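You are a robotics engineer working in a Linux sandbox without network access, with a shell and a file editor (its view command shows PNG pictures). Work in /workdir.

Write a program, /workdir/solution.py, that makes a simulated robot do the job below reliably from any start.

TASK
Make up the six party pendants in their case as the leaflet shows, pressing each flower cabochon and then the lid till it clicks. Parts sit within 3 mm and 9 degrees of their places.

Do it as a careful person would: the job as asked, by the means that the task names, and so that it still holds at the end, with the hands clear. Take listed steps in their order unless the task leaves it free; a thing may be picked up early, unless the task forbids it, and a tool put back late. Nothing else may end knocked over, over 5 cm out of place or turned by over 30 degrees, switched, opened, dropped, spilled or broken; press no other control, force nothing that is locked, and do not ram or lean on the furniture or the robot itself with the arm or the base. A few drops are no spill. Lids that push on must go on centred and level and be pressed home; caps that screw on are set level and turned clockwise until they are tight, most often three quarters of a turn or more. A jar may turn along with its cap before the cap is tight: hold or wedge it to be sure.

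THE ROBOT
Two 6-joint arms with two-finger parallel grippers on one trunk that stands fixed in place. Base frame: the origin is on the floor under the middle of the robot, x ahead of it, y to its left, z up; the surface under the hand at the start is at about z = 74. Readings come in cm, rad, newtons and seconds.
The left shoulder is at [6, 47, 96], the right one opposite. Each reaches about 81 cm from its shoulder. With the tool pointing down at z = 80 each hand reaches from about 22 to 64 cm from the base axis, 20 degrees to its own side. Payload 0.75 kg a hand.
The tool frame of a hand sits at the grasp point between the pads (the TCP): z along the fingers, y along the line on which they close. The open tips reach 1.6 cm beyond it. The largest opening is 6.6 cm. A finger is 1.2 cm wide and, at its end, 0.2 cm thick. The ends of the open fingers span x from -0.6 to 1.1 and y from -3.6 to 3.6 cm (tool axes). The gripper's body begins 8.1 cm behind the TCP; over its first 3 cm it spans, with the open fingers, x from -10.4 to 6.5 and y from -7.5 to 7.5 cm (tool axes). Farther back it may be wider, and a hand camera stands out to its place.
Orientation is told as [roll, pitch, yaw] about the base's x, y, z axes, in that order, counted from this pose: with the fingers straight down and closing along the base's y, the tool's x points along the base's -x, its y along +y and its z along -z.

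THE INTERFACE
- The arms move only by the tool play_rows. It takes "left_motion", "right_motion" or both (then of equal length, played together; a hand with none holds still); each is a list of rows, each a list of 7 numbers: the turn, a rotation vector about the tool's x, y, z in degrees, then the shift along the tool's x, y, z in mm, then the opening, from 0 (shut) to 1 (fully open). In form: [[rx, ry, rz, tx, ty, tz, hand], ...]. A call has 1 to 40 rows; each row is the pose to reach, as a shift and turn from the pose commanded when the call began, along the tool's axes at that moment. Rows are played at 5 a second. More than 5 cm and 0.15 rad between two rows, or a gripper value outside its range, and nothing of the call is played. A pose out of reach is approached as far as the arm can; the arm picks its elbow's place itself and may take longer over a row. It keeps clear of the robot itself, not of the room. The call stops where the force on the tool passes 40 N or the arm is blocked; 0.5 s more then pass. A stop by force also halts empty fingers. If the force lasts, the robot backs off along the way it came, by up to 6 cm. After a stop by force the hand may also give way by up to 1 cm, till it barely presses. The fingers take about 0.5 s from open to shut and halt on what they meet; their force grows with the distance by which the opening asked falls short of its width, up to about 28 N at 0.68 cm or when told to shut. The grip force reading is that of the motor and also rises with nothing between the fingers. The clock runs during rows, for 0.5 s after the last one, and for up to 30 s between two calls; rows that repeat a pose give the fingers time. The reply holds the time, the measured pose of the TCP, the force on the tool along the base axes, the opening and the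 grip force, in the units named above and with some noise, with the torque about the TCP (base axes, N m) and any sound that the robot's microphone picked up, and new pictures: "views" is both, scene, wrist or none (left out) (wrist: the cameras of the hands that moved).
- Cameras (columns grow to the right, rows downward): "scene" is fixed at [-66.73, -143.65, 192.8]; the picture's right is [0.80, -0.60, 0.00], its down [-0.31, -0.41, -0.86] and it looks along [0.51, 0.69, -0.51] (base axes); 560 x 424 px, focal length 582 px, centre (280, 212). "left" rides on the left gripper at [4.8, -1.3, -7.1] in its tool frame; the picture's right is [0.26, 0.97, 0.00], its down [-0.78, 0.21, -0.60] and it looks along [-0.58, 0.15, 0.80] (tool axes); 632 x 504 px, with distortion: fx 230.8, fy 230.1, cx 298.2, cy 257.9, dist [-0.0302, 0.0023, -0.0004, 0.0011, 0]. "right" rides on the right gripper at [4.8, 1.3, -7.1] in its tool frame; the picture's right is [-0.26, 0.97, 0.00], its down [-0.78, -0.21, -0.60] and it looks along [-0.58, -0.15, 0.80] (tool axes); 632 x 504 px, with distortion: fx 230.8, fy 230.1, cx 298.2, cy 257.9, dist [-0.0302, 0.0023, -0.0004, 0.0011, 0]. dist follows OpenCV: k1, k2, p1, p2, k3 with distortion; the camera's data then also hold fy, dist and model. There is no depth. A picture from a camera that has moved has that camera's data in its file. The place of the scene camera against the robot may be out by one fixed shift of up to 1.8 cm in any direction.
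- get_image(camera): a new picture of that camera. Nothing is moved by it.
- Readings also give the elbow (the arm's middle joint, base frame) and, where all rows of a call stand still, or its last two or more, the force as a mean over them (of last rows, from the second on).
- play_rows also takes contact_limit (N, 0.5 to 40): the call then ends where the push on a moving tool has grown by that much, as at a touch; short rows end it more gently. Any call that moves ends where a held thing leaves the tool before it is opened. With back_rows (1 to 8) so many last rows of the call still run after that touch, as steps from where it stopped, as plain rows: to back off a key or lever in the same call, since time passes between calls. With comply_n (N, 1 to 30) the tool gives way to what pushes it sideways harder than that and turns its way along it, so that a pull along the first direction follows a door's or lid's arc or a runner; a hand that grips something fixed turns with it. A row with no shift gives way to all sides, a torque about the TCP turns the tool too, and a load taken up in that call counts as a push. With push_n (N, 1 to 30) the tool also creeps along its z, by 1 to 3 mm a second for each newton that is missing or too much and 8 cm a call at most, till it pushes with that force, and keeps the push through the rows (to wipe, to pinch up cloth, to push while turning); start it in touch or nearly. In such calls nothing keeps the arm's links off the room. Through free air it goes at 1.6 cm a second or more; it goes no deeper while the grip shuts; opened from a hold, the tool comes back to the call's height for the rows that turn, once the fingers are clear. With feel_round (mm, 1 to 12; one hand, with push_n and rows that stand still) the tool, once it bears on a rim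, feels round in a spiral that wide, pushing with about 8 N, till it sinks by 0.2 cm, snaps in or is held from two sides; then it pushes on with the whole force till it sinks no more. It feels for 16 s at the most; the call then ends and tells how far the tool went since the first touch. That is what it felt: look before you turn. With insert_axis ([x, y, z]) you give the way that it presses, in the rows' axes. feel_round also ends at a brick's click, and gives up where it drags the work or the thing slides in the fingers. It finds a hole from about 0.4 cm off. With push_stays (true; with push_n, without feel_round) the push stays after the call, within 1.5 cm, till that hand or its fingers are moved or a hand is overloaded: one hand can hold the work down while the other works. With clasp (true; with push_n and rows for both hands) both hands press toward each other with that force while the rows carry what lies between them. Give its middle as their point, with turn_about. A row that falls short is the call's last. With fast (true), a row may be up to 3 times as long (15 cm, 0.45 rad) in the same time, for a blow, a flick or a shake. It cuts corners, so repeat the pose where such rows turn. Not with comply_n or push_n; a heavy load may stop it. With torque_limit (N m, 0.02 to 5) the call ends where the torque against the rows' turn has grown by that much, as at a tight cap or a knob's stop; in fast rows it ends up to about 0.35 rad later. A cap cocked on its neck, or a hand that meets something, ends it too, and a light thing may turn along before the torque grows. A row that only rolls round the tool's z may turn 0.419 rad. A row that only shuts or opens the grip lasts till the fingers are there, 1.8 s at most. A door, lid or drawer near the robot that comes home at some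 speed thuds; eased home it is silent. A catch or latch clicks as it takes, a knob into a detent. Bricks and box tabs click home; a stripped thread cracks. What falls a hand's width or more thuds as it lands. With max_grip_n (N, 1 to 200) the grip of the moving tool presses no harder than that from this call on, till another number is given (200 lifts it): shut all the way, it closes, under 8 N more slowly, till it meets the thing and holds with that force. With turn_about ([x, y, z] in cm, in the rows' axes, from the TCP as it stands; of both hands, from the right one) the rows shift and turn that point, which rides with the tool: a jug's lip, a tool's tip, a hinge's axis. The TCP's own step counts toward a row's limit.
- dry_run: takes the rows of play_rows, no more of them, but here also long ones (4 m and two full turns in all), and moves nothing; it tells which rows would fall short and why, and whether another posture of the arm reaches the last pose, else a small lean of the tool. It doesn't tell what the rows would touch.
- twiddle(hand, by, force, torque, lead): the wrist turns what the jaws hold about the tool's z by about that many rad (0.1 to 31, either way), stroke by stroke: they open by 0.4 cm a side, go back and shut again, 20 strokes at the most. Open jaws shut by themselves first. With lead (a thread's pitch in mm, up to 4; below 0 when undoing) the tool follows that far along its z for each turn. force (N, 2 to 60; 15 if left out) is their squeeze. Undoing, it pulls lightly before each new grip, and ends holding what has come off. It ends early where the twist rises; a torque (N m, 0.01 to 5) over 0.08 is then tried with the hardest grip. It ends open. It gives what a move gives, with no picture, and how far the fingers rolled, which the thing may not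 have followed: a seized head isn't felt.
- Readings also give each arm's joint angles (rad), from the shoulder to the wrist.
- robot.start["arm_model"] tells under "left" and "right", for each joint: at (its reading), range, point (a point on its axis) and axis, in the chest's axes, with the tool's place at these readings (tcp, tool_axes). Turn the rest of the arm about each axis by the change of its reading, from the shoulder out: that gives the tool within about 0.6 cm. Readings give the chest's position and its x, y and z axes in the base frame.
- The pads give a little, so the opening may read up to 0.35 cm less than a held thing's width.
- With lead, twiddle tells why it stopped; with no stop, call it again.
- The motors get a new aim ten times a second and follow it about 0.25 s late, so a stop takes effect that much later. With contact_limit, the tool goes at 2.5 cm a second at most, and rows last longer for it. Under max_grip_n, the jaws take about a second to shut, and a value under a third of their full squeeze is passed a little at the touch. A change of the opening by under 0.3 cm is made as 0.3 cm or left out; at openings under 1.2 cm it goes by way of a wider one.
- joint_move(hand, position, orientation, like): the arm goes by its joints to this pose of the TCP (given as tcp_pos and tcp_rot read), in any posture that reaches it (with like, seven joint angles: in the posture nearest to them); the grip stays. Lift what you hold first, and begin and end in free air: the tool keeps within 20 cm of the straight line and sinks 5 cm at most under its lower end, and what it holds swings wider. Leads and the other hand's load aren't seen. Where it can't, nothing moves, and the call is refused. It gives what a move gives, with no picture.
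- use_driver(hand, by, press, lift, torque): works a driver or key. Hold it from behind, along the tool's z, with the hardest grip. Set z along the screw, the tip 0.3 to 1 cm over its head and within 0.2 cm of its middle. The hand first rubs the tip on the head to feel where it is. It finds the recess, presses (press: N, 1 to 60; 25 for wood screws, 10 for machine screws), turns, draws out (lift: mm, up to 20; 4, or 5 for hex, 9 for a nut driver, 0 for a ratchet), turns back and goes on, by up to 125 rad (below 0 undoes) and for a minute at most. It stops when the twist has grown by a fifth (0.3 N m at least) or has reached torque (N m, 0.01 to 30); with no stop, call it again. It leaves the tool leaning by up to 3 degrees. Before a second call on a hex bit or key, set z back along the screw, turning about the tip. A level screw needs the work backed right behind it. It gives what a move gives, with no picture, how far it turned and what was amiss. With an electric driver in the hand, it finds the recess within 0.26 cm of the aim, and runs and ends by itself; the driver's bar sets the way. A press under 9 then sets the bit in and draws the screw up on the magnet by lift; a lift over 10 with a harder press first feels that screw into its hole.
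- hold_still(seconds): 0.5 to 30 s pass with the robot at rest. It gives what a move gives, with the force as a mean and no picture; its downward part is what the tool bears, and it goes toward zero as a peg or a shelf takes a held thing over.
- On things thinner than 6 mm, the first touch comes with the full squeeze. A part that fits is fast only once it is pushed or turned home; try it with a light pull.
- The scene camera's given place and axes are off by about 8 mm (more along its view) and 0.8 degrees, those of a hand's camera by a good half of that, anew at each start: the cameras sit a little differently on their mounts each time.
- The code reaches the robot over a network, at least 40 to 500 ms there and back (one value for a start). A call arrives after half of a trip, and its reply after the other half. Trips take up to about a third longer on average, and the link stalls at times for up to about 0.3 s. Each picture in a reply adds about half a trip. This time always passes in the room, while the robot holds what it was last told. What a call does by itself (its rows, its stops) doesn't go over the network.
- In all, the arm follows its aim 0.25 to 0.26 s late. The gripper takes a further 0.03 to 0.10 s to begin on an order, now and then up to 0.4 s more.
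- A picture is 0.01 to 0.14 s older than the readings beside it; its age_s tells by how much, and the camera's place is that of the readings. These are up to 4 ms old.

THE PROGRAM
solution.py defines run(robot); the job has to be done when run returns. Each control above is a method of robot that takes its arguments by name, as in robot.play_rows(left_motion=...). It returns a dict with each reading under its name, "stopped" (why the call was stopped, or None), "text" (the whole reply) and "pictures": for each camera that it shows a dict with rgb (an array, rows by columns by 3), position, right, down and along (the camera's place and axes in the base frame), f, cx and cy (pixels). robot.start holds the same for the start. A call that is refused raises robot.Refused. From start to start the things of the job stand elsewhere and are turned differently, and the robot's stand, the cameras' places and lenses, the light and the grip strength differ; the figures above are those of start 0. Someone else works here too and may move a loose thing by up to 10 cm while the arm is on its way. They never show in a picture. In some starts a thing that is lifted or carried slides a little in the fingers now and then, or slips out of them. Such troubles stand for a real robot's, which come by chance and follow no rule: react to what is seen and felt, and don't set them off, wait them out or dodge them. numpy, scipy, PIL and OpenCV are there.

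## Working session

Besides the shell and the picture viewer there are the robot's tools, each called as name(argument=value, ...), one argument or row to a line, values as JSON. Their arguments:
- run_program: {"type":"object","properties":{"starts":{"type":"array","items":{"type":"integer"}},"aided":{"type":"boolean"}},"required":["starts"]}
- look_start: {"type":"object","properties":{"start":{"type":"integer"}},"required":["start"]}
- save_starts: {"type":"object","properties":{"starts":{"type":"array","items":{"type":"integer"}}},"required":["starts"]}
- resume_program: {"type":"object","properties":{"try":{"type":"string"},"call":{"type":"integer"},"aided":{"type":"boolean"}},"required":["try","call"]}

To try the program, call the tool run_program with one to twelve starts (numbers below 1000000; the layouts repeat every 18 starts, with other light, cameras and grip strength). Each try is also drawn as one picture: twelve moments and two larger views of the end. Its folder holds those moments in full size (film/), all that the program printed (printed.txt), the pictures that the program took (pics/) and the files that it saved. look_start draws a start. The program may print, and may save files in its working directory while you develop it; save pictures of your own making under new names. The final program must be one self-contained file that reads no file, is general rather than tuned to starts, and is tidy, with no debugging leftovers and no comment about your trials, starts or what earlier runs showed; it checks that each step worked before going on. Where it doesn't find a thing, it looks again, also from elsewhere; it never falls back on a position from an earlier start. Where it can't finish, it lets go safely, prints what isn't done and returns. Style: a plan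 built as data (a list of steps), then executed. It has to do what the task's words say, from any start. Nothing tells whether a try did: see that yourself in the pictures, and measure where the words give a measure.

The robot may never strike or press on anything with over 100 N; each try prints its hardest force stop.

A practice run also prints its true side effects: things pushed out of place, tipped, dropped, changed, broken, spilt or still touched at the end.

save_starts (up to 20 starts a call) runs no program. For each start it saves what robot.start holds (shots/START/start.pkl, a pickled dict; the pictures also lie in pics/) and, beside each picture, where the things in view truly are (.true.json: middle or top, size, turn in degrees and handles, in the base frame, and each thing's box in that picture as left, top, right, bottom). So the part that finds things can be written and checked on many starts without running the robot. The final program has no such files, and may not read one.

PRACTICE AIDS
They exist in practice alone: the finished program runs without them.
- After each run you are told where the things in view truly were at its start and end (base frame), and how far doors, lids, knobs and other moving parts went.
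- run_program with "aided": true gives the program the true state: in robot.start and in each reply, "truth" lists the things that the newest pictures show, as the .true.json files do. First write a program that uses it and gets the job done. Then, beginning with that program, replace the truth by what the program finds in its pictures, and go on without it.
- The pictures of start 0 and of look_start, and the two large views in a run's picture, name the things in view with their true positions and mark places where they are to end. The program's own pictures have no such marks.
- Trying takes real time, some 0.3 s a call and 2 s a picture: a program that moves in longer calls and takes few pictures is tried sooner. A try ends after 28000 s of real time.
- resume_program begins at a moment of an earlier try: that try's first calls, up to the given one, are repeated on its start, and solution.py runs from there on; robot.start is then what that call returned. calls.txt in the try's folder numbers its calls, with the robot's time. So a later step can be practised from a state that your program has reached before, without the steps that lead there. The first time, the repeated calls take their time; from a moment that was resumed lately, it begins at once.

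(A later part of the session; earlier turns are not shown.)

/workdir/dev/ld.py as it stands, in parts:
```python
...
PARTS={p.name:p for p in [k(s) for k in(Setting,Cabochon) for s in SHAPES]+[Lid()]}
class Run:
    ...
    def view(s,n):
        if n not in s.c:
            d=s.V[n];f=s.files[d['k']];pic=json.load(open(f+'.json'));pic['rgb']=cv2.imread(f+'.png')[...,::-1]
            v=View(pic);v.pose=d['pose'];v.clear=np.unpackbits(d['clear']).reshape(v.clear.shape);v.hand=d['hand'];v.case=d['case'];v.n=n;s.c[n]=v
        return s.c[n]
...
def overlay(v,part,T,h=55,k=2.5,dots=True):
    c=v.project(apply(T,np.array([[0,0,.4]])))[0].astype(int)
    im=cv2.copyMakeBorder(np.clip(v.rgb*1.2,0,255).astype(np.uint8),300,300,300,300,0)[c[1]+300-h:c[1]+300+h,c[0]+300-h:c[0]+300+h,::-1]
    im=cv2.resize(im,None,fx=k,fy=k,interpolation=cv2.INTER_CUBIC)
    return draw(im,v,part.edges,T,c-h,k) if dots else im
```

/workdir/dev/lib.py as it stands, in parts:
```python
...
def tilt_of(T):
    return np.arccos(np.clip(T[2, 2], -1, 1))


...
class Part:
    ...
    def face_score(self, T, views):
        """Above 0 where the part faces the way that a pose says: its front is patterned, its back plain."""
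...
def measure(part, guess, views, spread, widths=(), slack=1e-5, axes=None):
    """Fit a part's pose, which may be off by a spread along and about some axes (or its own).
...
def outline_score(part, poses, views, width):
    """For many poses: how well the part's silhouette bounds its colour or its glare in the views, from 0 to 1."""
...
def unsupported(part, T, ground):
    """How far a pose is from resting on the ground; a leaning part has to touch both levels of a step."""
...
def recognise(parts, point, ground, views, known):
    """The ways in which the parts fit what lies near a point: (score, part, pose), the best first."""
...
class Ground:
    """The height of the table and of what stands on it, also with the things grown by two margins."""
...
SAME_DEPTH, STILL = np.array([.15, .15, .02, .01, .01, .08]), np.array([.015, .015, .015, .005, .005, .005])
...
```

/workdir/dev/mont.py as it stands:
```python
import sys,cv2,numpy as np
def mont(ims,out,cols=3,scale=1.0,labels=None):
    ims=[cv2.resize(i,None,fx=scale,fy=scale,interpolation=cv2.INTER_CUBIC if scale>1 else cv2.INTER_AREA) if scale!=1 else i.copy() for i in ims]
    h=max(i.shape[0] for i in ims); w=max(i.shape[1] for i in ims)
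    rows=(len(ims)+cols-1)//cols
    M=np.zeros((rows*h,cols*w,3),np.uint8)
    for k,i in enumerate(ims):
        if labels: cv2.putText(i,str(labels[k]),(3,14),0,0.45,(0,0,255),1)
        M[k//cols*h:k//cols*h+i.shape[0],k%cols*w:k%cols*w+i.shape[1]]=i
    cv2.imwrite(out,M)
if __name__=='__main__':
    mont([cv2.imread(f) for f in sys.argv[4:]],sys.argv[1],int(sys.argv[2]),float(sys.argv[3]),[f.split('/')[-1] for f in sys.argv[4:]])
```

run_program(
  starts=[48,53,58,57],
  aided=true,
)

```text
start 48: the program ran to its end; ended at 1949 s after 770 calls; force stops 0; side effects: none; picture: runs/024_start48/film.png
truly, at the start (base frame, cm): round pendant setting middle [52.0, 37.1, 75.5], turned -92.0 degrees; square pendant setting middle [56.9, 12.2, 75.5], turned -22.0 degrees; teardrop pendant setting middle [44.3, 40.2, 74.4], turned -64.0 degrees; hexagon pendant setting middle [56.9, 3.8, 75.5], turned -177.0 degrees; oval pendant setting middle [39.7, 29.7, 75.5], turned -45.0 degrees; triangle pendant setting middle [27.7, 26.4, 75.2], turned -167.0 degrees; red flower cabochon middle [38.0, -34.8, 74.6], turned 12.0 degrees; yellow flower cabochon middle [30.1, -28.7, 75.7], turned 145.0 degrees; blue flower cabochon middle [32.8, -18.6, 75.7], turned 124.0 degrees; pink flower cabochon middle [53.4, -12.2, 75.7], turned -52.0 degrees; purple flower cabochon middle [47.3, -33.6, 74.6], turned 69.0 degrees; green flower cabochon middle [57.0, -25.0, 75.7], turned 105.0 degrees; clear pendant case lid middle [36.0, 4.0, 76.2], turned -90.0 degrees; teal project board middle [43.5, 4.0, 74.5], turned -90.0 degrees; long pendant case middle [47.0, 4.0, 75.8], turned -90.0 degrees
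truly, at the end (base frame, cm): round pendant setting middle [34.8, 23.2, 75.5], turned -54.0 degrees; square pendant setting middle [56.9, 12.2, 75.5], turned -23.0 degrees; teardrop pendant setting middle [44.3, 40.2, 74.4], turned -64.0 degrees; hexagon pendant setting middle [56.9, 3.8, 75.5], turned -177.0 degrees; oval pendant setting middle [39.7, 29.7, 75.5], turned -45.0 degrees; triangle pendant setting middle [27.6, 26.4, 75.2], turned -167.0 degrees; red flower cabochon middle [38.0, -34.8, 74.6], turned 12.0 degrees; yellow flower cabochon middle [30.1, -28.7, 75.7], turned 145.0 degrees; blue flower cabochon middle [32.8, -18.6, 75.7], turned 124.0 degrees; pink flower cabochon middle [53.4, -12.2, 75.7], turned -52.0 degrees; purple flower cabochon middle [43.7, -40.3, 74.6], turned 68.0 degrees; green flower cabochon middle [57.0, -25.0, 75.7], turned 105.0 degrees; clear pendant case lid middle [36.0, 3.9, 76.2], turned -90.0 degrees
Not done (not found: round setting): lay the round setting i

start 53: the program ran to its end; ended at 2691 s after 1511 calls; force stops 0; side effects: none; picture: runs/024_start53/film.png
truly, at the start (base frame, cm): round pendant setting middle [53.9, 33.6, 75.5], turned -164.0 degrees; square pendant setting middle [55.1, 14.4, 75.5], turned 160.0 degrees; teardrop pendant setting middle [37.8, 34.0, 75.5], turned 179.0 degrees; hexagon pendant setting middle [28.8, 5.8, 75.5], turned -71.0 degrees; oval pendant setting middle [27.4, 32.2, 75.1], turned -124.0 degrees; triangle pendant setting middle [57.9, 23.9, 75.5], turned -114.0 degrees; red flower cabochon middle [38.2, -25.5, 75.7], turned -94.0 degrees; yellow flower cabochon middle [43.1, -22.1, 75.7], turned -4.0 degrees; blue flower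 cabochon middle [56.7, 8.8, 75.7], turned 44.0 degrees; pink flower cabochon middle [56.5, -10.1, 75.7], turned -56.0 degrees; purple flower cabochon middle [31.5, -32.1, 74.6], turned -46.0 degrees; green flower cabochon middle [58.8, -23.1, 75.6], turned 73.0 degrees; clear pendant case lid middle [36.0, 4.0, 76.2], turned -90.0 degrees; long pendant case middle [47.0, 4.0, 75.8], turned -90.0 degrees; teal project board middle [43.5, 4.0, 74.5], turned -90.0 degrees; pendant set leaflet middle [75.8, 14.5, 87.3], turned -91.0 degrees
truly, at the end (base frame, cm): round pendant setting middle [46.8, 18.0, 76.3], turned -91.0 degrees; square pendant setting middle [46.8, 12.5, 76.3], turned -90.0 degrees; teardrop pendant setting middle [46.9, 6.9, 76.3], turned -90.0 degrees; hexagon pendant setting middle [46.9, 1.1, 76.3], turned -90.0 degrees; oval pendant setting middle [46.9, -4.4, 76.3], turned -90.0 degrees; triangle pendant setting middle [46.8, -10.0, 76.3], turned -90.0 degrees; red flower cabochon middle [46.5, 18.0, 76.8], turned -49.0 degrees; yellow flower cabochon middle [46.5, 12.5, 76.8], turned 1.0 degrees; blue flower cabochon middle [46.6, 6.9, 76.8], turned -89.0 degrees; pink flower cabochon middle [46.6, 1.1, 76.8], turned -31.0 degrees; purple flower cabochon middle [46.6, -4.4, 76.8], turned 91.0 degrees; green flower cabochon middle [46.0, -10.3, 76.8], turned 150.0 degrees; clear pendant case lid middle [46.9, 4.0, 76.8], turned -90.0 degrees
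All six pendants are made up and the case is shut.

start 58: the program ran to its end; ended at 2222 s after 1001 calls; force stops 0; side effects: none; picture: runs/024_start58/film.png
truly, at the start (base frame, cm): round pendant setting middle [56.5, 14.5, 75.5], turned 5.0 degrees; square pendant setting middle [33.2, 25.2, 75.5], turned 107.0 degrees; teardrop pendant setting middle [28.7, 16.8, 75.5], turned 166.0 degrees; oval pendant setting middle [26.1, 5.8, 74.4], turned 176.0 degrees; triangle pendant setting middle [51.5, 34.2, 75.5], turned 19.0 degrees; red flower cabochon middle [32.3, -29.7, 75.7], turned -167.0 degrees; yellow flower cabochon middle [31.2, -34.5, 74.6], turned 179.0 degrees; blue flower cabochon middle [28.7, -19.1, 75.7], turned -6.0 degrees; pink flower cabochon middle [55.2, -14.6, 75.7], turned -62.0 degrees; purple flower cabochon middle [45.3, -30.7, 75.3], turned -165.0 degrees; green flower cabochon middle [58.8, -24.8, 75.6], turned 116.0 degrees; clear pendant case lid middle [36.0, 4.0, 76.2], turned -90.0 degrees; teal project board middle [43.5, 4.0, 74.5], turned -90.0 degrees; long pendant case middle [47.0, 4.0, 75.8], turned -90.0 degrees
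truly, at the end (base frame, cm): hexagon pendant setting middle [44.8, 36.5, 75.5], turned 164.0 degrees; triangle pendant setting middle [51.5, 34.2, 75.5], turned 19.0 degrees; red flower cabochon middle [32.3, -29.7, 75.7], turned -167.0 degrees; yellow flower cabochon middle [31.2, -34.5, 74.6], turned 179.0 degrees; blue flower cabochon middle [28.7, -19.1, 75.7], turned -5.0 degrees; purple flower cabochon middle [45.3, -30.7, 75.3], turned -164.0 degrees; green flower cabochon middle [58.8, -24.8, 75.6], turned 115.0 degrees; clear pendant case lid middle [36.0, 4.0, 76.2], turned -90.0 degrees
Not done (not found: square setting): lay the square setting

start 57: the program ran to its end; ended at 2590 s after 1097 calls; force stops 0; side effects: none; picture: runs/024_start57/film.png
truly, at the start (base frame, cm): round pendant setting middle [59.2, 14.9, 75.2], turned 71.0 degrees; square pendant setting middle [37.1, 38.1, 75.5], turned -4.0 degrees; teardrop pendant setting middle [59.1, 28.4, 75.2], turned 117.0 degrees; hexagon pendant setting middle [29.4, 22.2, 75.5], turned -74.0 degrees; oval pendant setting middle [28.5, 15.8, 75.5], turned 105.0 degrees; triangle pendant setting middle [49.4, 29.8, 75.5], turned -148.0 degrees; red flower cabochon middle [37.7, -34.8, 74.6], turned 70.0 degrees; yellow flower cabochon middle [51.5, -29.5, 75.7], turned -180.0 degrees; blue flower cabochon middle [57.0, -7.2, 75.7], turned 60.0 degrees; pink flower cabochon middle [56.8, -14.6, 75.7], turned -78.0 degrees; purple flower cabochon middle [49.4, -20.2, 75.7], turned 112.0 degrees; green flower cabochon middle [55.3, 7.4, 75.7], turned -10.0 degrees; clear pendant case lid middle [36.0, 4.0, 76.2], turned -90.0 degrees; teal project board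 middle [43.5, 4.0, 74.5], turned -90.0 degrees; long pendant case middle [47.0, 4.0, 75.8], turned -90.0 degrees
truly, at the end (base frame, cm): round pendant setting middle [33.7, 23.1, 75.5], turned -50.0 degrees; square pendant setting middle [37.1, 38.1, 75.5], turned -4.0 degrees; teardrop pendant setting middle [59.2, 28.4, 75.2], turned 118.0 degrees; hexagon pendant setting middle [27.6, 25.2, 75.1], turned 148.0 degrees; oval pendant setting middle [28.5, 15.8, 75.5], turned 105.0 degrees; triangle pendant setting middle [49.4, 29.8, 75.5], turned -148.0 degrees; red flower cabochon middle [37.7, -34.8, 74.6], turned 70.0 degrees; yellow flower cabochon middle [51.5, -29.5, 75.7], turned -180.0 degrees; blue flower cabochon middle [57.1, -7.2, 75.7], turned 60.0 degrees; pink flower cabochon middle [56.8, -14.6, 75.7], turned -79.0 degrees; purple flower cabochon middle [49.4, -20.2, 75.7], turned 112.0 degrees; green flower cabochon middle [55.3, 7.4, 75.7], turned -10.0 degrees; clear pendant case lid middle [36.0, 3.8, 76.2], turned -90.0 degrees
Not done (not found: round setting): lay the round setting i
```

```bash
cd /workdir && for s in 48 57 58; do echo == $s; head -1 runs/024_start$s/out.txt; sed -n '/DONE find the parts/,$p' runs/024_start$s/out.txt | grep -E "PRINT|plan |recog|face|release|FLIP" | head -14 | cut -c1-210; done; echo == 53;  head -1 runs/024_start53/out.txt; sed -n '/DONE find the parts/,$p' runs/024_start53/out.txt | grep -E "PRINT|recog|face|FLIP" | cut -c1-200; for s in 48 53 57 58; do sed '/DONE find the parts/,$d' runs/024_start$s/out.txt | grep face | awk '{printf "%s ",$3}'; echo; done
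```

```text
== 48
[0] flips {'round setting', 'hexagon setting', 'red cabochon', 'pink cabochon'}
[155]   recog [ 8.25 33.  ] [('round se', 1.28, '(8.19 33.17 0.74 y14 t179)'), ('round se', 1.2, 178), ('round se', 1.2, 178)] ([52.0, 37.1, 75.5], -92.0, 0)
[155]    face -0.64
[155]   plan round setting (8.19 33.17 0.74 y14 t179) left -120 2.3 h0.20 stop (-9.55 20.60 0.63 y90 t134) ([52.0, 37.1, 75.5], -92.0, 0)
[171]   release ([34.0, 24.6, 76.9], -3.0, 88)
[181]   recog [-10.75  19.75] [('round se', 1.35, '(-10.35 19.16 0.73 y10 t180)'), ('round se', 1.26, 179), ('round se', 1.04, 161)] ([33.4, 23.3, 75.5], -48.0, 0)
[181]    face -0.63
[181]   plan round setting (-10.35 19.16 0.73 y10 t180) left 45 2.3 h0.20 stop (-9.55 20.60 0.63 y90 t134) ([33.4, 23.3, 75.5], -48.0, 0)
[198]   release ([33.7, 24.3, 77.0], 179.0, 89)
[208]   recog [-10.5   19.75] [('round se', 1.3, '(-10.21 19.22 0.73 y-28 t180)'), ('round se', 1.23, 179), ('round se', 1.21, 179)] ([33.0, 23.0, 75.5], 116.0, 0)
[208]    face -0.67
[208]   plan round setting (-10.21 19.22 0.73 y-28 t180) left -135 2.3 h0.20 stop (-9.55 20.60 0.63 y90 t134) ([33.0, 23.0, 75.5], 116.0, 0)
[224]   release ([34.2, 24.3, 76.7], -1.0, 89)
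[234]   recog [-9.75 20.  ] [('round se', 1.33, '(-9.56 19.05 0.72 y-65 t179)'), ('round se', 1.26, 179), ('round se', 1.25, 179)] ([34.2, 23.2, 75.5], -50.0, 0)
[234]    face -0.65
== 57
[0] flips {'pink cabochon', 'red cabochon', 'round setting', 'hexagon setting'}
[159]   recog [15.75 10.75] [('round se', 1.47, '(16.14 10.77 0.12 y-57 t151)'), ('round se', 1.22, 149), ('round se', 1.19, 149)] ([59.2, 14.9, 75.2], 71.0, 28)
[159]    face -0.59
[159]   plan round setting (16.14 10.77 0.12 y-57 t151) left -45 -2.1 h0.15 stop (-9.48 21.25 0.57 y75 t146) ([59.2, 14.9, 75.2], 71.0, 28)
[180]   release ([34.2, 25.3, 77.2], -14.0, 92)
[190]   recog [-8.25 23.5 ] [('round se', 1.39, '(-8.38 23.33 0.65 y-72 t180)'), ('hexagon ', 0.99, 175), ('teardrop', 0.9, 0)] ([35.4, 27.4, 75.5], -72.0, 0)
[190]    face -0.61
[190]   plan round setting (-8.38 23.33 0.65 y-72 t180) left 105 -2.3 h0.20 stop (-9.80 20.75 0.63 y-135 t134) ([35.4, 27.4, 75.5], -72.0, 0)
[192] PRINT lay the round setting in its recess: the left arm was held up (out of reach)
[202]   recog [-8.25 23.25] [('round se', 1.33, '(-8.35 23.31 0.67 y-69 t179)'), ('teardrop', 0.86, 0), ('oval set', 0.81, 0)] ([35.4, 27.4, 75.5], -72.0, 0)
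[202]    face -0.65
[202]   plan round setting (-8.35 23.31 0.67 y-69 t179) left -135 -2.4 h0.23 stop (-9.82 20.73 0.66 y-135 t128) ([35.4, 27.4, 75.5], -72.0, 0)
[219]   release ([33.6, 24.8, 77.1], 134.0, 89)
[230]   recog [-11.5   20.25] [('round se', 1.29, '(-11.51 19.93 0.86 y139 t171)'), ('hexagon ', 0.78, 159), ('teardrop', 0.77, 0)] ([31.7, 24.0, 75.7], 68.0, 9)
[230]    face -0.60
== 58
[0] flips {'square setting', 'purple cabochon', 'yellow cabochon', 'oval setting'}
[145]   plan round setting (13.02 10.21 -0.06 y95 t0) left 120 0.3 h0.45 direct ([56.5, 14.5, 75.5], 5.0, 0)
[185]   release ([47.0, 18.0, 77.2], -89.0, 1)
[200]   recog [-10.   21.5] [('square s', 1.37, '(-9.99 21.38 0.70 y-158 t179)'), ('hexagon ', 0.93, 0), ('oval set', 0.76, 173)] ([33.2, 25.2, 75.5], 107.0, 0)
[200]    face -0.73
[200]   plan square setting (-9.99 21.38 0.70 y-158 t179) left 90 -2.4 h0.22 stop (-8.49 20.67 0.66 y-120 t128) ([33.2, 25.2, 75.5], 107.0, 0)
[215]   release ([35.1, 24.5, 77.1], -31.0, 90)
[226]   recog [-11.  22.] [('hexagon ', 1.05, '(-11.05 21.64 1.61 y-2 t91)'), ('teardrop', 0.98, 89), ('oval set', 0.94, 90)] ([44.8, 36.5, 75.5], 164.0, 0)
[226]    face 0.13
[254]   recog [-11.    21.75] [('square s', 0.96, '(-11.09 21.70 1.42 y59 t90)'), ('yellow c', 0.83, 100), ('teardrop', 0.83, 90)] ([32.9, 25.9, 76.6], -134.0, 90)
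[254]    face 0.07
[292]   recog [-10.75  22.25] [('teardrop', 0.85, '(-10.97 21.80 1.89 y33 t78)'), ('oval set', 0.82, 103), ('square s', 0.8, 102)] ([28.7, 16.8, 75.5], 166.0, 0)
[292]    face 0.21
[317]   recog [ 15.25 -28.5 ] [('green ca', 1.4, '(15.09 -28.65 -0.19 y-28 t42)'), ('green ca', 1.4, 42), ('green ca', 0.59, 94)] ([58.8, -24.8, 75.6], 115.0, 42)
[317]    face 1.17
== 53
[0] flips {'teardrop setting', 'triangle setting', 'green cabochon', 'blue cabochon'}
[208]   recog [-5.75 30.5 ] [('teardrop', 1.37, '(-5.69 30.39 0.77 y94 t177)'), ('oval set', 0.95, 0), ('triangle', 0.76, 91)] ([37.8, 34.0, 75.5], 179.0, 0)
[208]    face -0.58
[234]   recog [-6.5 20.5] [('teardrop', 1.06, '(-6.38 20.90 1.14 y-21 t90)'), ('oval set', 0.98, 89), ('triangle', 0.94, 90)] ([37.3, 24.4, 76.2], -1.0, 90)
[234]    face -0.07
[245] PRINT lay the teardrop setting in its recess: the fingers did not close on the teardrop setting as they should
[257]   FLIPPED teardrop setting
[257]   recog [-6.25 22.5 ] [('teardrop', 1.41, '(-6.09 22.58 0.81 y-5 t177)'), ('oval set', 0.86, 168), ('triangle', 0.81, 172)] ([37.7, 26.5, 75.5], 97.0, 180)
[257]    face 0.60
[283]   recog [-10.75  20.75] [('teardrop', 1.3, '(-10.36 20.95 1.10 y-32 t89)'), ('oval set', 1.11, 88), ('yellow c', 0.97, 89)] ([33.4, 24.4, 76.2], 180.0, 89)
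[283]    face 0.22
[309]   recog [-13.75   8.5 ] [('teardrop', 1.51, '(-12.91 8.79 0.01 y-137 t0)'), ('teardrop', 1.43, 0), ('teardrop', 1.43, 0)] ([30.4, 12.5, 75.5], 133.0, 0)
[309]    face 0.61
[402]   recog [-16.25  28.5 ] [('oval set', 1.44, '(-16.20 28.39 -0.52 y-38 t23)'), ('oval set', 1.43, 23), ('triangle', 0.72, 156)] ([27.3, 32.2, 75.0], -125.0, 22)
[402]    face 0.52
[466]   recog [13.75 20.25] [('triangle', 1.39, '(13.80 20.09 0.75 y16 t179)'), ('triangle', 1.31, 178), ('triangle', 1.31, 178)] ([57.9, 23.9, 75.5], -114.0, 0)
[466]    face -0.70
[494]   recog [-10.75  19.5 ] [('triangle', 1.3, '(-10.52 19.36 0.79 y112 t179)'), ('triangle', 1.23, 179), ('triangle', 1.22, 179)] ([33.6, 23.5, 75.5], -74.0, 0)
[494]    face -0.63
[524]   recog [-11.75  19.5 ] [('triangle', 1.28, '(-11.28 18.89 0.76 y-99 t174)'), ('triangle', 1.2, 173), ('triangle', 1.2, 174)] ([31.9, 23.4, 75.5], 34.0, 0)
[524]    face -0.51
[550]   recog [-10.   19.5] [('triangle', 1.26, '(-9.82 19.60 1.38 y88 t140)'), ('triangle', 1.25, 139), ('yellow c', 0.58, 66)] ([33.7, 22.8, 76.6], 178.0, 38)
[550]    face -0.68
[575]   recog [-9.25 21.5 ] [('triangle', 1.32, '(-9.54 21.11 1.14 y136 t90)'), ('yellow c', 0.79, 90)] ([34.0, 25.5, 77.0], -14.0, 90)
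[575]    face -0.03
[578] PRINT lay the triangle setting in its recess: the triangle setting is not where it was
[588]   recog [-9.5  21.75] [('triangle', 1.05, '(-9.52 21.12 1.23 y16 t90)'), ('yellow c', 0.87, 89)] ([34.0, 25.5, 77.0], -14.0, 90)
[588]    face -0.09
[590] PRINT lay the triangle setting in its recess: the triangle setting is not where it was
[600]   recog [-9.75 21.75] [('triangle', 0.99, '(-9.53 21.11 1.30 y15 t88)'), ('yellow c', 0.83, 90)] ([34.0, 25.5, 77.0], -14.0, 90)
[600]    face -0.04
[606]   recog [-11.    14.25] [] 
[633]   recog [-9.5  21.25] [('triangle', 1.17, '(-9.58 21.14 1.25 y136 t90)')] ([34.0, 25.5, 77.0], -14.0, 90)
[633]    face -0.22
[636] PRINT lay the triangle setting in its recess: the triangle setting is not where it was
[646]   recog [-9.75 21.75] [('triangle', 1.05, '(-9.50 21.12 1.26 y15 t90)'), ('yellow c', 0.88, 89)] ([34.0, 25.5, 77.0], -14.0, 90)
[646]    face -0.09
[648] PRINT lay the triangle setting in its recess: the triangle setting is not where it was
[658]   recog [-9.5  21.75] [('triangle', 1.0, '(-9.59 21.14 1.38 y137 t89)'), ('yellow c', 0.84, 89)] ([34.0, 25.5, 77.0], -14.0, 90)
[658]    face -0.09
[686]   FLIPPED triangle setting
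[686]   recog [-14.25  -5.75] [('triangle', 1.21, '(-14.33 -5.96 0.73 y-108 t179)'), ('triangle', 1.14, 179), ('triangle', 1.13, 179)] ([28.5, -1.8, 75.5], -102.0, 180)
[686]    face 0.61
[696] PRINT lay the triangle setting in its recess: the fingers did not close on the triangle setting as they should
[708]   recog [-14.  -6.] [('triangle', 1.22, '(-14.12 -5.99 0.76 y-44 t180)'), ('triangle', 1.15, 178), ('triangle', 1.13, 179)] ([28.8, -1.8, 75.5], -104.0, 180)
[708]    face 0.61
[718] PRINT lay the triangle setting in its recess: the fingers did not close on the triangle setting as they should
[731]   recog [-14.    -5.75] [('triangle', 1.21, '(-13.90 -5.99 0.78 y39 t179)'), ('triangle', 1.13, 178), ('triangle', 1.13, 178)] ([29.0, -1.8, 75.5], -109.0, 180)
[731]    face 0.57
[759]   recog [-10.25 -28.25] [('triangle', 0.99, '(-10.34 -28.01 1.30 y-103 t90)')] ([33.9, -23.8, 76.2], -135.0, 90)
[759]    face 0.05
[786]   recog [-10.   -28.25] [('triangle', 1.37, '(-10.32 -27.99 1.18 y17 t90)'), ('yellow c', 0.82, 90)] ([33.9, -23.8, 76.2], -135.0, 90)
[786]    face 0.17
[811]   recog [-12.25 -28.25] [('triangle', 1.55, '(-12.24 -28.30 -0.00 y-175 t0)'), ('triangle', 0.44, 74)] ([30.6, -24.3, 75.5], 95.0, 0)
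[811]    face 0.92
[978]   recog [13.5   4.75] [('blue cab', 1.23, '(13.11 4.88 0.74 y-52 t170)'), ('blue cab', 1.16, 170), ('blue cab', 0.98, 160)] ([56.7, 8.8, 75.7], 44.0, 0)
[978]    face -1.59
[1008]   recog [-7.5 23. ] [('blue cab', 1.08, '(-7.83 22.77 0.81 y-8 t89)')] ([35.9, 26.9, 76.1], 134.0, 90)
[1008]    face -0.07
[1034]   FLIPPED blue cabochon
[1034]   recog [-10.5  22. ] [('blue cab', 1.45, '(-10.66 21.88 1.11 y156 t176)'), ('blue cab', 0.83, 105)] ([32.8, 25.8, 75.7], -75.0, 180)
[1034]    face 0.55
[1061]   recog [-11.75  20.5 ] [('blue cab', 1.14, '(-11.65 20.92 0.76 y-145 t90)')] ([31.8, 24.3, 76.1], 179.0, 90)
[1061]    face 0.21
[1086]   recog [-11.75  20.  ] [('blue cab', 1.63, '(-11.74 20.14 0.07 y77 t0)'), ('blue cab', 0.65, 97)] ([31.8, 24.1, 75.7], -13.0, 0)
[1086]    face 1.58
[1220]   recog [ 15.5  -27.75] [('green ca', 1.44, '(16.05 -27.55 0.04 y-129 t131)'), ('green ca', 1.16, 140), ('green ca', 0.8, 168)] ([59.1, -23.4, 75.4], 81.0, 47)
[1220]    face -0.91
[1246]   recog [ -9.75 -27.25] [('green ca', 1.02, '(-9.50 -26.90 0.95 y63 t90)')] ([33.8, -23.1, 76.5], 152.0, 90)
[1246]    face -0.11
[1271]   FLIPPED green cabochon
[1271]   recog [-11.75 -26.75] [('green ca', 1.23, '(-11.73 -26.83 1.12 y-110 t176)'), ('green ca', 0.56, 106)] ([32.1, -22.8, 75.7], 93.0, 180)
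[1271]    face 0.28
[1298]   recog [-10.25 -26.75] [('green ca', 1.05, '(-9.82 -27.17 0.84 y-57 t90)')] ([33.0, -22.8, 76.0], 33.0, 90)
[1298]    face 0.15
[1301] PRINT put the green cabochon on: the green cabochon is not where it was
[1311]   recog [-10.   -26.75] [('green ca', 0.99, '(-9.89 -27.20 1.01 y-57 t88)')] ([33.0, -22.8, 76.0], 33.0, 90)
[1311]    face 0.16
[1317]   recog [ -6.5  -17.25] [] 
[1343]   recog [-10.25 -27.  ] [('green ca', 0.99, '(-9.90 -27.21 0.99 y63 t88)')] ([33.0, -22.8, 76.0], 33.0, 90)
[1343]    face 0.16
[1380]   recog [-10.25 -26.75] [('green ca', 1.05, '(-9.84 -27.18 0.87 y-57 t90)')] ([33.0, -22.8, 76.0], 33.0, 90)
[1380]    face 0.20
[1406]   recog [-13.75 -25.5 ] [('green ca', 1.54, '(-13.55 -25.57 -0.00 y-17 t0)'), ('green ca', 1.44, 0), ('green ca', 1.41, 0)] ([30.3, -21.6, 75.7], -107.0, 0)
[1406]    face 1.17
[1511] PRINT All six pendants are made up and the case is shut.
1.18 1.76 -1.31 1.49 1.69 -1.32 -0.62 0.87 0.68 0.75 -0.65 0.83 
-0.79 1.36 1.53 1.22 1.81 0.61 0.58 -0.63 0.62 -0.74 0.80 -1.72 
1.40 1.75 -1.30 1.67 1.19 -0.62 0.56 0.61 0.69 -0.86 0.87 -1.24 
1.12 1.32 -1.19 1.35 -1.36 1.60 -0.77 0.71 -0.80 0.72 0.61 0.73 
```

```bash
cd /workdir && for s in 48 57; do echo == $s; sed -n '/DONE find the parts/,$p' runs/024_start$s/out.txt | grep -E "PRINT|recog" | grep -E "PRINT|round" | tail -n +4 | cut -c1-190 | head -12; done; cd dev; cat > r7.py <<'E'
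from ld import *
def rec(R,n):
    e=[e for e in R.E if e[0]=='recog' and e[2][-1]==n][0];vs=[R.view(k) for k in e[2]]
    return e[1],vs,Ground(vs[0].case,[])
if __name__=='__main__':
  ims=[];lab=[]
  for a in sys.argv[1:]:
    run,n,name=a.split(':');R=Run(run);pt,vs,g=rec(R,int(n));p=[p for k,p in PARTS.items() if k.startswith(name)][0]
    r=recognise([p],pt,g,vs,[]);T=r[0][2]
    print(a,'%.2f'%r[0][0],'outline %.2f'%outline_score(p,T[None],vs,2)[0],measure(p,T,vs,STILL,slack=.003)[1],'unsup %.2f'%unsupported(p,T,g))
    for v in vs: ims.append(overlay(v,p,T,40,3.5));lab.append(a[4:])
  mont(ims,'/tmp/o.png',6,1,lab)
E
python3 r7.py 024_start58:226:square 024_start58:254:square 024_start53:234:tear 024_start53:600:tri 024_start53:708:tri 024_start53:257:tear 024_start53:1008:blue 024_start53:1311:green 024_start53:1271:green 024_start53:1034:blue
```

```text
== 48
[234]   recog [-9.75 20.  ] [('round se', 1.33, '(-9.56 19.05 0.72 y-65 t179)'), ('round se', 1.26, 179), ('round se', 1.25, 179)] ([34.2, 23.2, 75.5], -50.0, 0)
[260]   recog [-10.25  19.75] [('round se', 1.3, '(-9.72 19.09 0.72 y-173 t179)'), ('round se', 1.2, 178), ('round se', 1.2, 179)] ([33.5, 23.0, 75.5], 109.0, 0)
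[546]   recog [-4.  25.5] [('oval set', 1.73, '(-3.99 25.53 -0.01 y45 t0)'), ('teardrop', 1.08, 0), ('round se', 0.77, 147)] ([39.7, 29.7, 75.5], -45.0, 0)
[617]   recog [-4.   25.75] [('oval set', 1.72, '(-3.98 25.53 -0.00 y45 t0)'), ('teardrop', 1.05, 0), ('round se', 0.76, 147)] ([39.7, 29.7, 75.5], -45.0, 0)
[770] PRINT Not done (not found: round setting): lay the round setting in its recess; lay the square setting in its recess; lay the teardrop setting in its recess; lay the hexagon setting in
== 57
[202]   recog [-8.25 23.25] [('round se', 1.33, '(-8.35 23.31 0.67 y-69 t179)'), ('teardrop', 0.86, 0), ('oval set', 0.81, 0)] ([35.4, 27.4, 75.5], -72.0, 0)
[230]   recog [-11.5   20.25] [('round se', 1.29, '(-11.51 19.93 0.86 y139 t171)'), ('hexagon ', 0.78, 159), ('teardrop', 0.77, 0)] ([31.7, 24.0, 75.7], 68.0, 9)
[257]   recog [-11.25  20.  ] [('round se', 1.34, '(-11.11 19.06 0.67 y65 t179)'), ('round se', 1.25, 178), ('round se', 1.25, 178)] ([32.3, 23.3, 75.5], 5.0, 0)
[282]   recog [-10.75  18.75] [('round se', 1.32, '(-11.08 19.13 1.54 y-123 t136)'), ('round se', 1.31, 136), ('teardrop', 0.91, 45)] ([32.3, 22.9, 76.3], 47.0, 42)
[308]   recog [-11.25  20.  ] [('round se', 1.32, '(-11.19 19.18 0.68 y80 t179)'), ('round se', 1.25, 178), ('round se', 1.25, 178)] ([32.3, 23.5, 75.5], 1.0, 0)
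[336]   recog [-10.   19.5] [('round se', 1.34, '(-9.74 19.21 0.68 y-166 t180)'), ('round se', 1.26, 179), ('round se', 1.26, 179)] ([33.5, 23.1, 75.5], 96.0, 0)
[353] PRINT lay the round setting in its recess: no grasp leads the round setting to its place
[364]   recog [-11.25  19.75] [('round se', 1.33, '(-11.29 19.13 0.69 y101 t179)'), ('round se', 1.25, 179), ('round se', 1.24, 179)] ([32.5, 23.2, 75.5], -78.0, 0)
[390]   recog [-5.75 20.25] [('round se', 1.38, '(-5.87 19.13 0.67 y-95 t179)'), ('round se', 1.3, 179), ('round se', 1.29, 179)] ([37.4, 22.9, 75.5], 127.0, 0)
[416]   recog [-11.25  20.  ] [('round se', 1.33, '(-11.16 19.36 0.70 y-173 t179)'), ('round se', 1.26, 179), ('round se', 1.25, 179)] ([32.6, 23.3, 75.5], -92.0, 0)
[443]   recog [-12.   20.5] [('round se', 1.32, '(-12.14 19.84 0.69 y33 t179)'), ('hexagon ', 1.0, 171), ('teardrop', 0.87, 0)] ([31.3, 24.1, 75.5], 16.0, 0)
[469]   recog [-9.75 19.5 ] [('round se', 1.35, '(-9.41 19.17 0.67 y-32 t180)'), ('round se', 1.28, 179), ('round se', 1.24, 179)] ([34.4, 23.0, 75.5], -117.0, 0)
024_start58:226:square 0.93 outline 0.48 [0.79 0.89 0.79] unsup 0.79
024_start58:254:square 0.78 outline 0.38 [0.91 0.46 0.89] unsup 0.77
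024_start53:234:tear 1.23 outline 0.51 [0.98 1.   0.33] unsup 0.11
024_start53:600:tri 1.16 outline 0.45 [0.67 0.88 0.95] unsup 0.31
024_start53:708:tri 1.22 outline 0.57 [0.66 0.71 0.61] unsup 0.08
024_start53:257:tear 1.41 outline 0.74 [0.68 0.54 0.77] unsup 0.10
024_start53:1008:blue 1.10 outline 0.50 [0.8  0.82 0.58] unsup 0.32
024_start53:1311:green 0.99 outline 0.43 [0.35 0.7  0.78] unsup 0.08
024_start53:1271:green 1.23 outline 0.58 [0.67 0.63 0.62] unsup 0.02
024_start53:1034:blue 1.45 outline 0.65 [0.75 0.68 0.92] unsup 0.01
```

View /tmp/o.png

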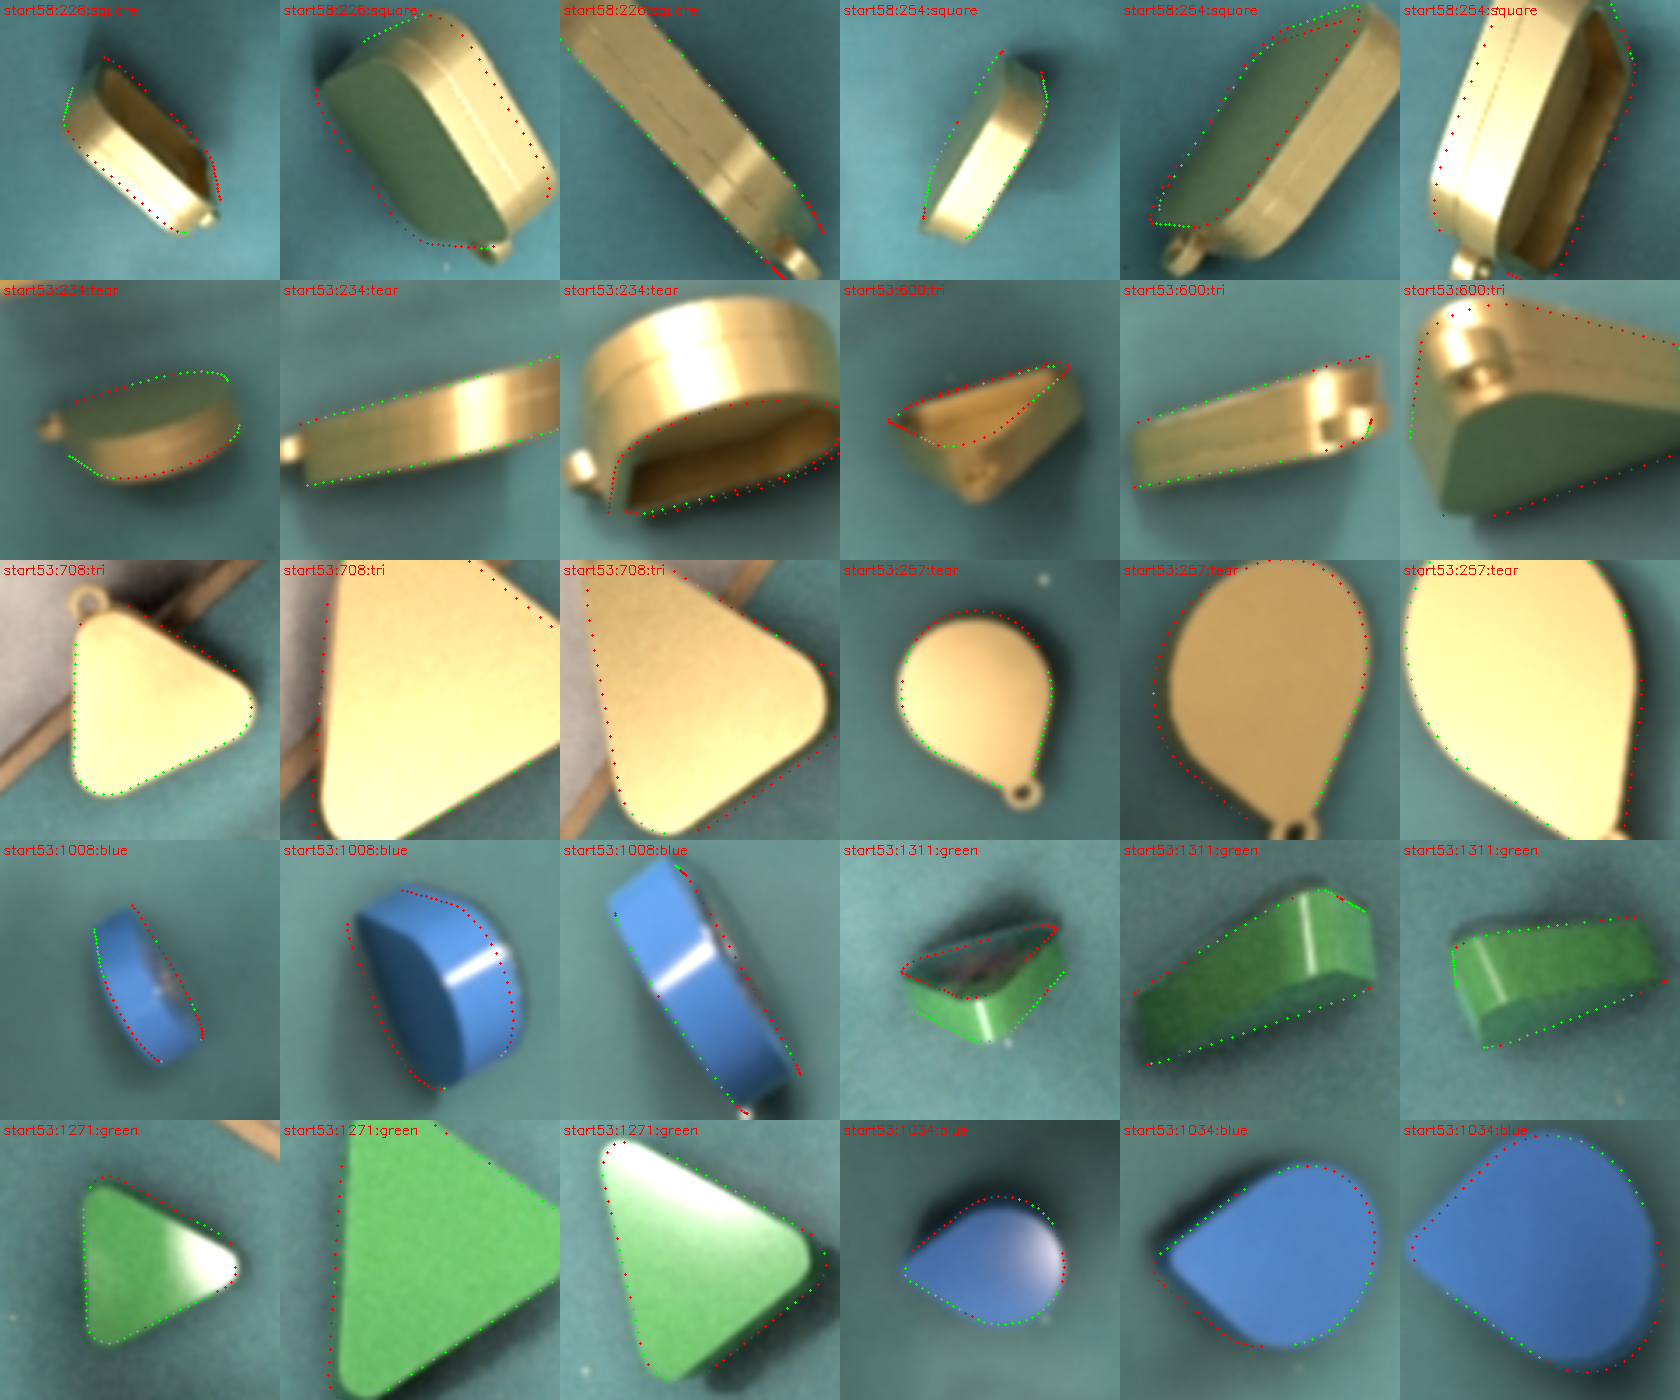

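```bash
cd /workdir && awk -F'[][]' '$2>=260 && $2<=360' runs/024_start48/out.txt | grep -E "PRINT|recog|spots|release|plan" | cut -c1-230 | head -14;  awk -F'[][]' '$2>=470' runs/024_start57/out.txt | grep -E "PRINT|recog|spots" | cut -c1-230 | head -24; grep -A1 -B3 "reach" runs/024_start57/out.txt | cut -c1-420 | head
```

```text
[260]   recog [-10.25  19.75] [('round se', 1.3, '(-9.72 19.09 0.72 y-173 t179)'), ('round se', 1.2, 178), ('round se', 1.2, 179)] ([33.5, 23.0, 75.5], 109.0, 0)
[260]   plan round setting (-9.72 19.09 0.72 y-173 t179) left -165 2.3 h0.01 stop (-9.55 20.60 0.63 y90 t134) ([33.5, 23.0, 75.5], 109.0, 0)
[278]   release ([34.3, 24.2, 76.7], -3.0, 89)
[282]   spots [[-9, 20], [12, 9]]
[288]   recog [-9.25 20.  ] [('oval set', 0.76, '(-9.18 19.17 -0.00 y30 t0)'), ('oval set', 0.56, 13), ('oval set', 0.54, 30)] ([39.7, 29.7, 75.5], -45.0, 0)
[294]   recog [12.25  9.  ] [] 
[313]   spots [[0, -44], [-9, 20]]
[319]   recog [  0.   -43.75] [('purple c', 1.68, '(0.19 -44.34 -1.07 y157 t0)')] ([43.7, -40.3, 74.6], 68.0, 0)
[327]   recog [-9.   19.75] [('teardrop', 0.88, '(-8.82 19.24 0.04 y27 t0)'), ('oval set', 0.79, 0), ('teardrop', 0.58, 30)] ([44.3, 40.2, 74.4], -64.0, 0)
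[355]   spots [[-9, 20]]
[489]   spots [[-16, 22], [-11, 20]]
[496]   recog [-11.25  20.  ] [('round se', 1.34, '(-11.11 19.33 0.69 y102 t179)'), ('round se', 1.26, 178), ('round se', 1.25, 178)] ([32.4, 23.6, 75.5], -1.0, 0)
[514] PRINT lay the round setting in its recess: no grasp leads the round setting to its place
[518]   spots [[-16, 22], [-11, 20]]
[524]   recog [-11.25  19.75] [('round se', 1.31, '(-11.47 18.96 0.69 y-69 t179)'), ('round se', 1.23, 179), ('round se', 1.23, 178)] ([31.9, 22.7, 75.5], 151.0, 0)
[544]   spots [[-9, 19], [-16, 22]]
[550]   recog [-9.25 19.  ] [('round se', 1.42, '(-9.09 19.22 1.53 y-85 t136)'), ('round se', 1.27, 135), ('hexagon ', 1.0, 135)] ([34.6, 22.8, 76.5], -118.0, 42)
[569]   spots [[-11, 20], [-16, 22]]
[575]   recog [-11.   19.5] [('round se', 1.32, '(-11.06 19.27 0.65 y125 t180)'), ('round se', 1.24, 179), ('round se', 1.23, 179)] ([32.6, 23.0, 75.5], -133.0, 0)
[595]   spots [[-16, 22], [-10, 19]]
[601]   recog [-10.25  19.  ] [('teardrop', 0.87, '(-9.81 19.28 0.05 y40 t0)'), ('oval set', 0.86, 0), ('teardrop', 0.62, 8)] ([59.2, 28.4, 75.2], 118.0, 26)
[607]   recog [-15.75  21.5 ] [('hexagon ', 1.22, '(-15.94 21.58 0.25 y-68 t148)'), ('hexagon ', 1.22, 147), ('round se', 0.79, 146)] ([27.6, 25.2, 75.1], 148.0, 30)
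[627]   spots [[-16, 22], [-10, 20]]
[635]   recog [-10.25  19.75] [('teardrop', 0.9, '(-9.85 19.17 0.04 y30 t0)'), ('teardrop', 0.67, 22), ('oval set', 0.56, 41)] ([59.2, 28.4, 75.2], 118.0, 26)
[641]   recog [-15.5  21.5] [('hexagon ', 1.21, '(-15.92 21.54 0.24 y-71 t146)'), ('hexagon ', 1.21, 145), ('round se', 0.84, 143)] ([27.6, 25.2, 75.1], 148.0, 30)
[670]   spots [[-16, 22], [-10, 20]]
[677]   recog [-9.5  19.75] [('teardrop', 0.54, '(-10.07 18.63 0.59 y-105 t27)'), ('oval set', 0.4, 31), ('oval set', 0.34, 66)] ([59.2, 28.4, 75.2], 118.0, 26)
[683]   recog [-15.75  21.75] [('hexagon ', 1.23, '(-15.93 21.53 0.31 y-70 t145)'), ('hexagon ', 1.23, 145), ('hexagon ', 0.9, 167)] ([27.6, 25.2, 75.1], 148.0, 30)
[704]   spots [[6, 26], [14, -18], [-16, 22], [-6, 34], [16, 25], [6, -24], [8, -33], [-14, 12], [12, 3], [14, -11], [-10, 20], [-6, -38]]
[710]   recog [  8.   -33.25] [('yellow c', 1.69, '(7.98 -33.55 0.02 y-180 t0)'), ('yellow c', 1.56, 0), ('yellow c', 1.56, 0)] ([51.5, -29.5, 75.7], -180.0, 0)
[716]   recog [  5.75 -24.25] [('purple c', 1.46, '(5.89 -24.22 -0.01 y22 t0)')] ([49.4, -20.2, 75.7], 112.0, 0)
[722]   recog [ 13.5 -18.5] [('pink cab', 1.62, '(13.30 -18.63 0.82 y-43 t178)'), ('pink cab', 1.55, 178), ('pink cab', 1.54, 177)] ([56.8, -14.6, 75.7], -79.0, 0)
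[728]   recog [ 13.75 -11.25] [('blue cab', 1.74, '(13.53 -11.25 0.02 y149 t0)'), ('blue cab', 1.66, 0), ('blue cab', 1.65, 0)] ([57.1, -7.2, 75.7], 60.0, 0)
[739]   recog [11.75  3.25] [('green ca', 1.57, '(11.70 3.07 -0.02 y80 t0)'), ('green ca', 0.62, 85)] ([55.3, 7.4, 75.7], -10.0, 0)
[190]   recog [-8.25 23.5 ] [('round se', 1.39, '(-8.38 23.33 0.65 y-72 t180)'), ('hexagon ', 0.99, 175), ('teardrop', 0.9, 0)] ([35.4, 27.4, 75.5], -72.0, 0)
[190]    face -0.61
[190]   plan round setting (-8.38 23.33 0.65 y-72 t180) left 105 -2.3 h0.20 stop (-9.80 20.75 0.63 y-135 t134) ([35.4, 27.4, 75.5], -72.0, 0)
[192]    !!reach [[0.52, 0.59, 0.62, -10.53], [0.61, -0.76, 0.21, 27.67], [0.59, 0.27, -0.76, 5.04]] [-0.96  0.22  2.52  1.32  0.7   0.18] ["left hand out of reach, approached as far as the arm can: row 19 (row 19: the arm would meet the robot's body; short by 0.8 cm and 0.14 rad)"]
[192] PRINT lay the round setting in its recess: the left arm was held up (out of reach)
[196]   spots [[-8, 23], [-4, -33]]
```

```bash
cd /workdir/dev && python3 r7.py 024_start48:288:round 024_start48:327:round 024_start57:601:round 024_start57:677:round; cat > r8.py <<'E'
from r7 import *
R=Run('024_start48');pt,vs,g=rec(R,288);p=PARTS['round setting']
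for s,_,T in recognise([p],pt,g,vs,[]): print(s,T[:3,3],tilt_of(T),p.face_score(T,vs))
E
python3 r8.py; grep -n "setting: \|^\[28[0-9]\]\|^\[27[0-9]\]" ../runs/024_start48/out.txt | cut -c1-160
```

```text
024_start48:288:round 1.62 outline 0.67 [0.89 0.99 0.97] unsup 0.03
024_start48:327:round 1.67 outline 0.72 [1.   0.86 1.  ] unsup 0.01
024_start57:601:round 1.60 outline 0.67 [0.91 0.98 0.93] unsup 0.06
024_start57:677:round 1.63 outline 0.69 [1.   0.9  0.96] unsup 0.05
1.624293745063944 [-8.98 19.05 -0.02] 0.003915371924423176 0.7847248397369055
112:[270]    settle True 1 [ 0.04  0.05 -0.05 -0.01  0.01  0.  ]
113:[272]    reg left False (np.True_, 2, array([67]), array([39])) (3.48 0.05 0.00 y-0 t0)
114:[272]    m round se [ 0.01 -0.02 -0.04 -0.   -0.   -0.  ] [0.9]
115:[273]   picked 3.09 3.21 [-0.01  0.   -0.07  0.01  0.01  0.  ]
116:[276]    still round se  [0.71]
117:[276]    m round se [ 0.01 -0.19  0.11 -0.   -0.01  0.01] [0.92]
118:[276]    SLID [0.03 0.   0.01 0.   0.   0.01]
119:[278]    settle True 1 [ 0.06 -0.07  0.04  0.01 -0.02  0.01]
120:[278]   release ([34.3, 24.2, 76.7], -3.0, 89)
121:[282]   spots [[-9, 20], [12, 9]]
122:[288]   recog [-9.25 20.  ] [('oval set', 0.76, '(-9.18 19.17 -0.00 y30 t0)'), ('oval set', 0.56, 13), ('oval set', 0.54, 30)] ([39.7, 29.7, 75.5], -45.0, 0
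123:[288]    face 0.74
```

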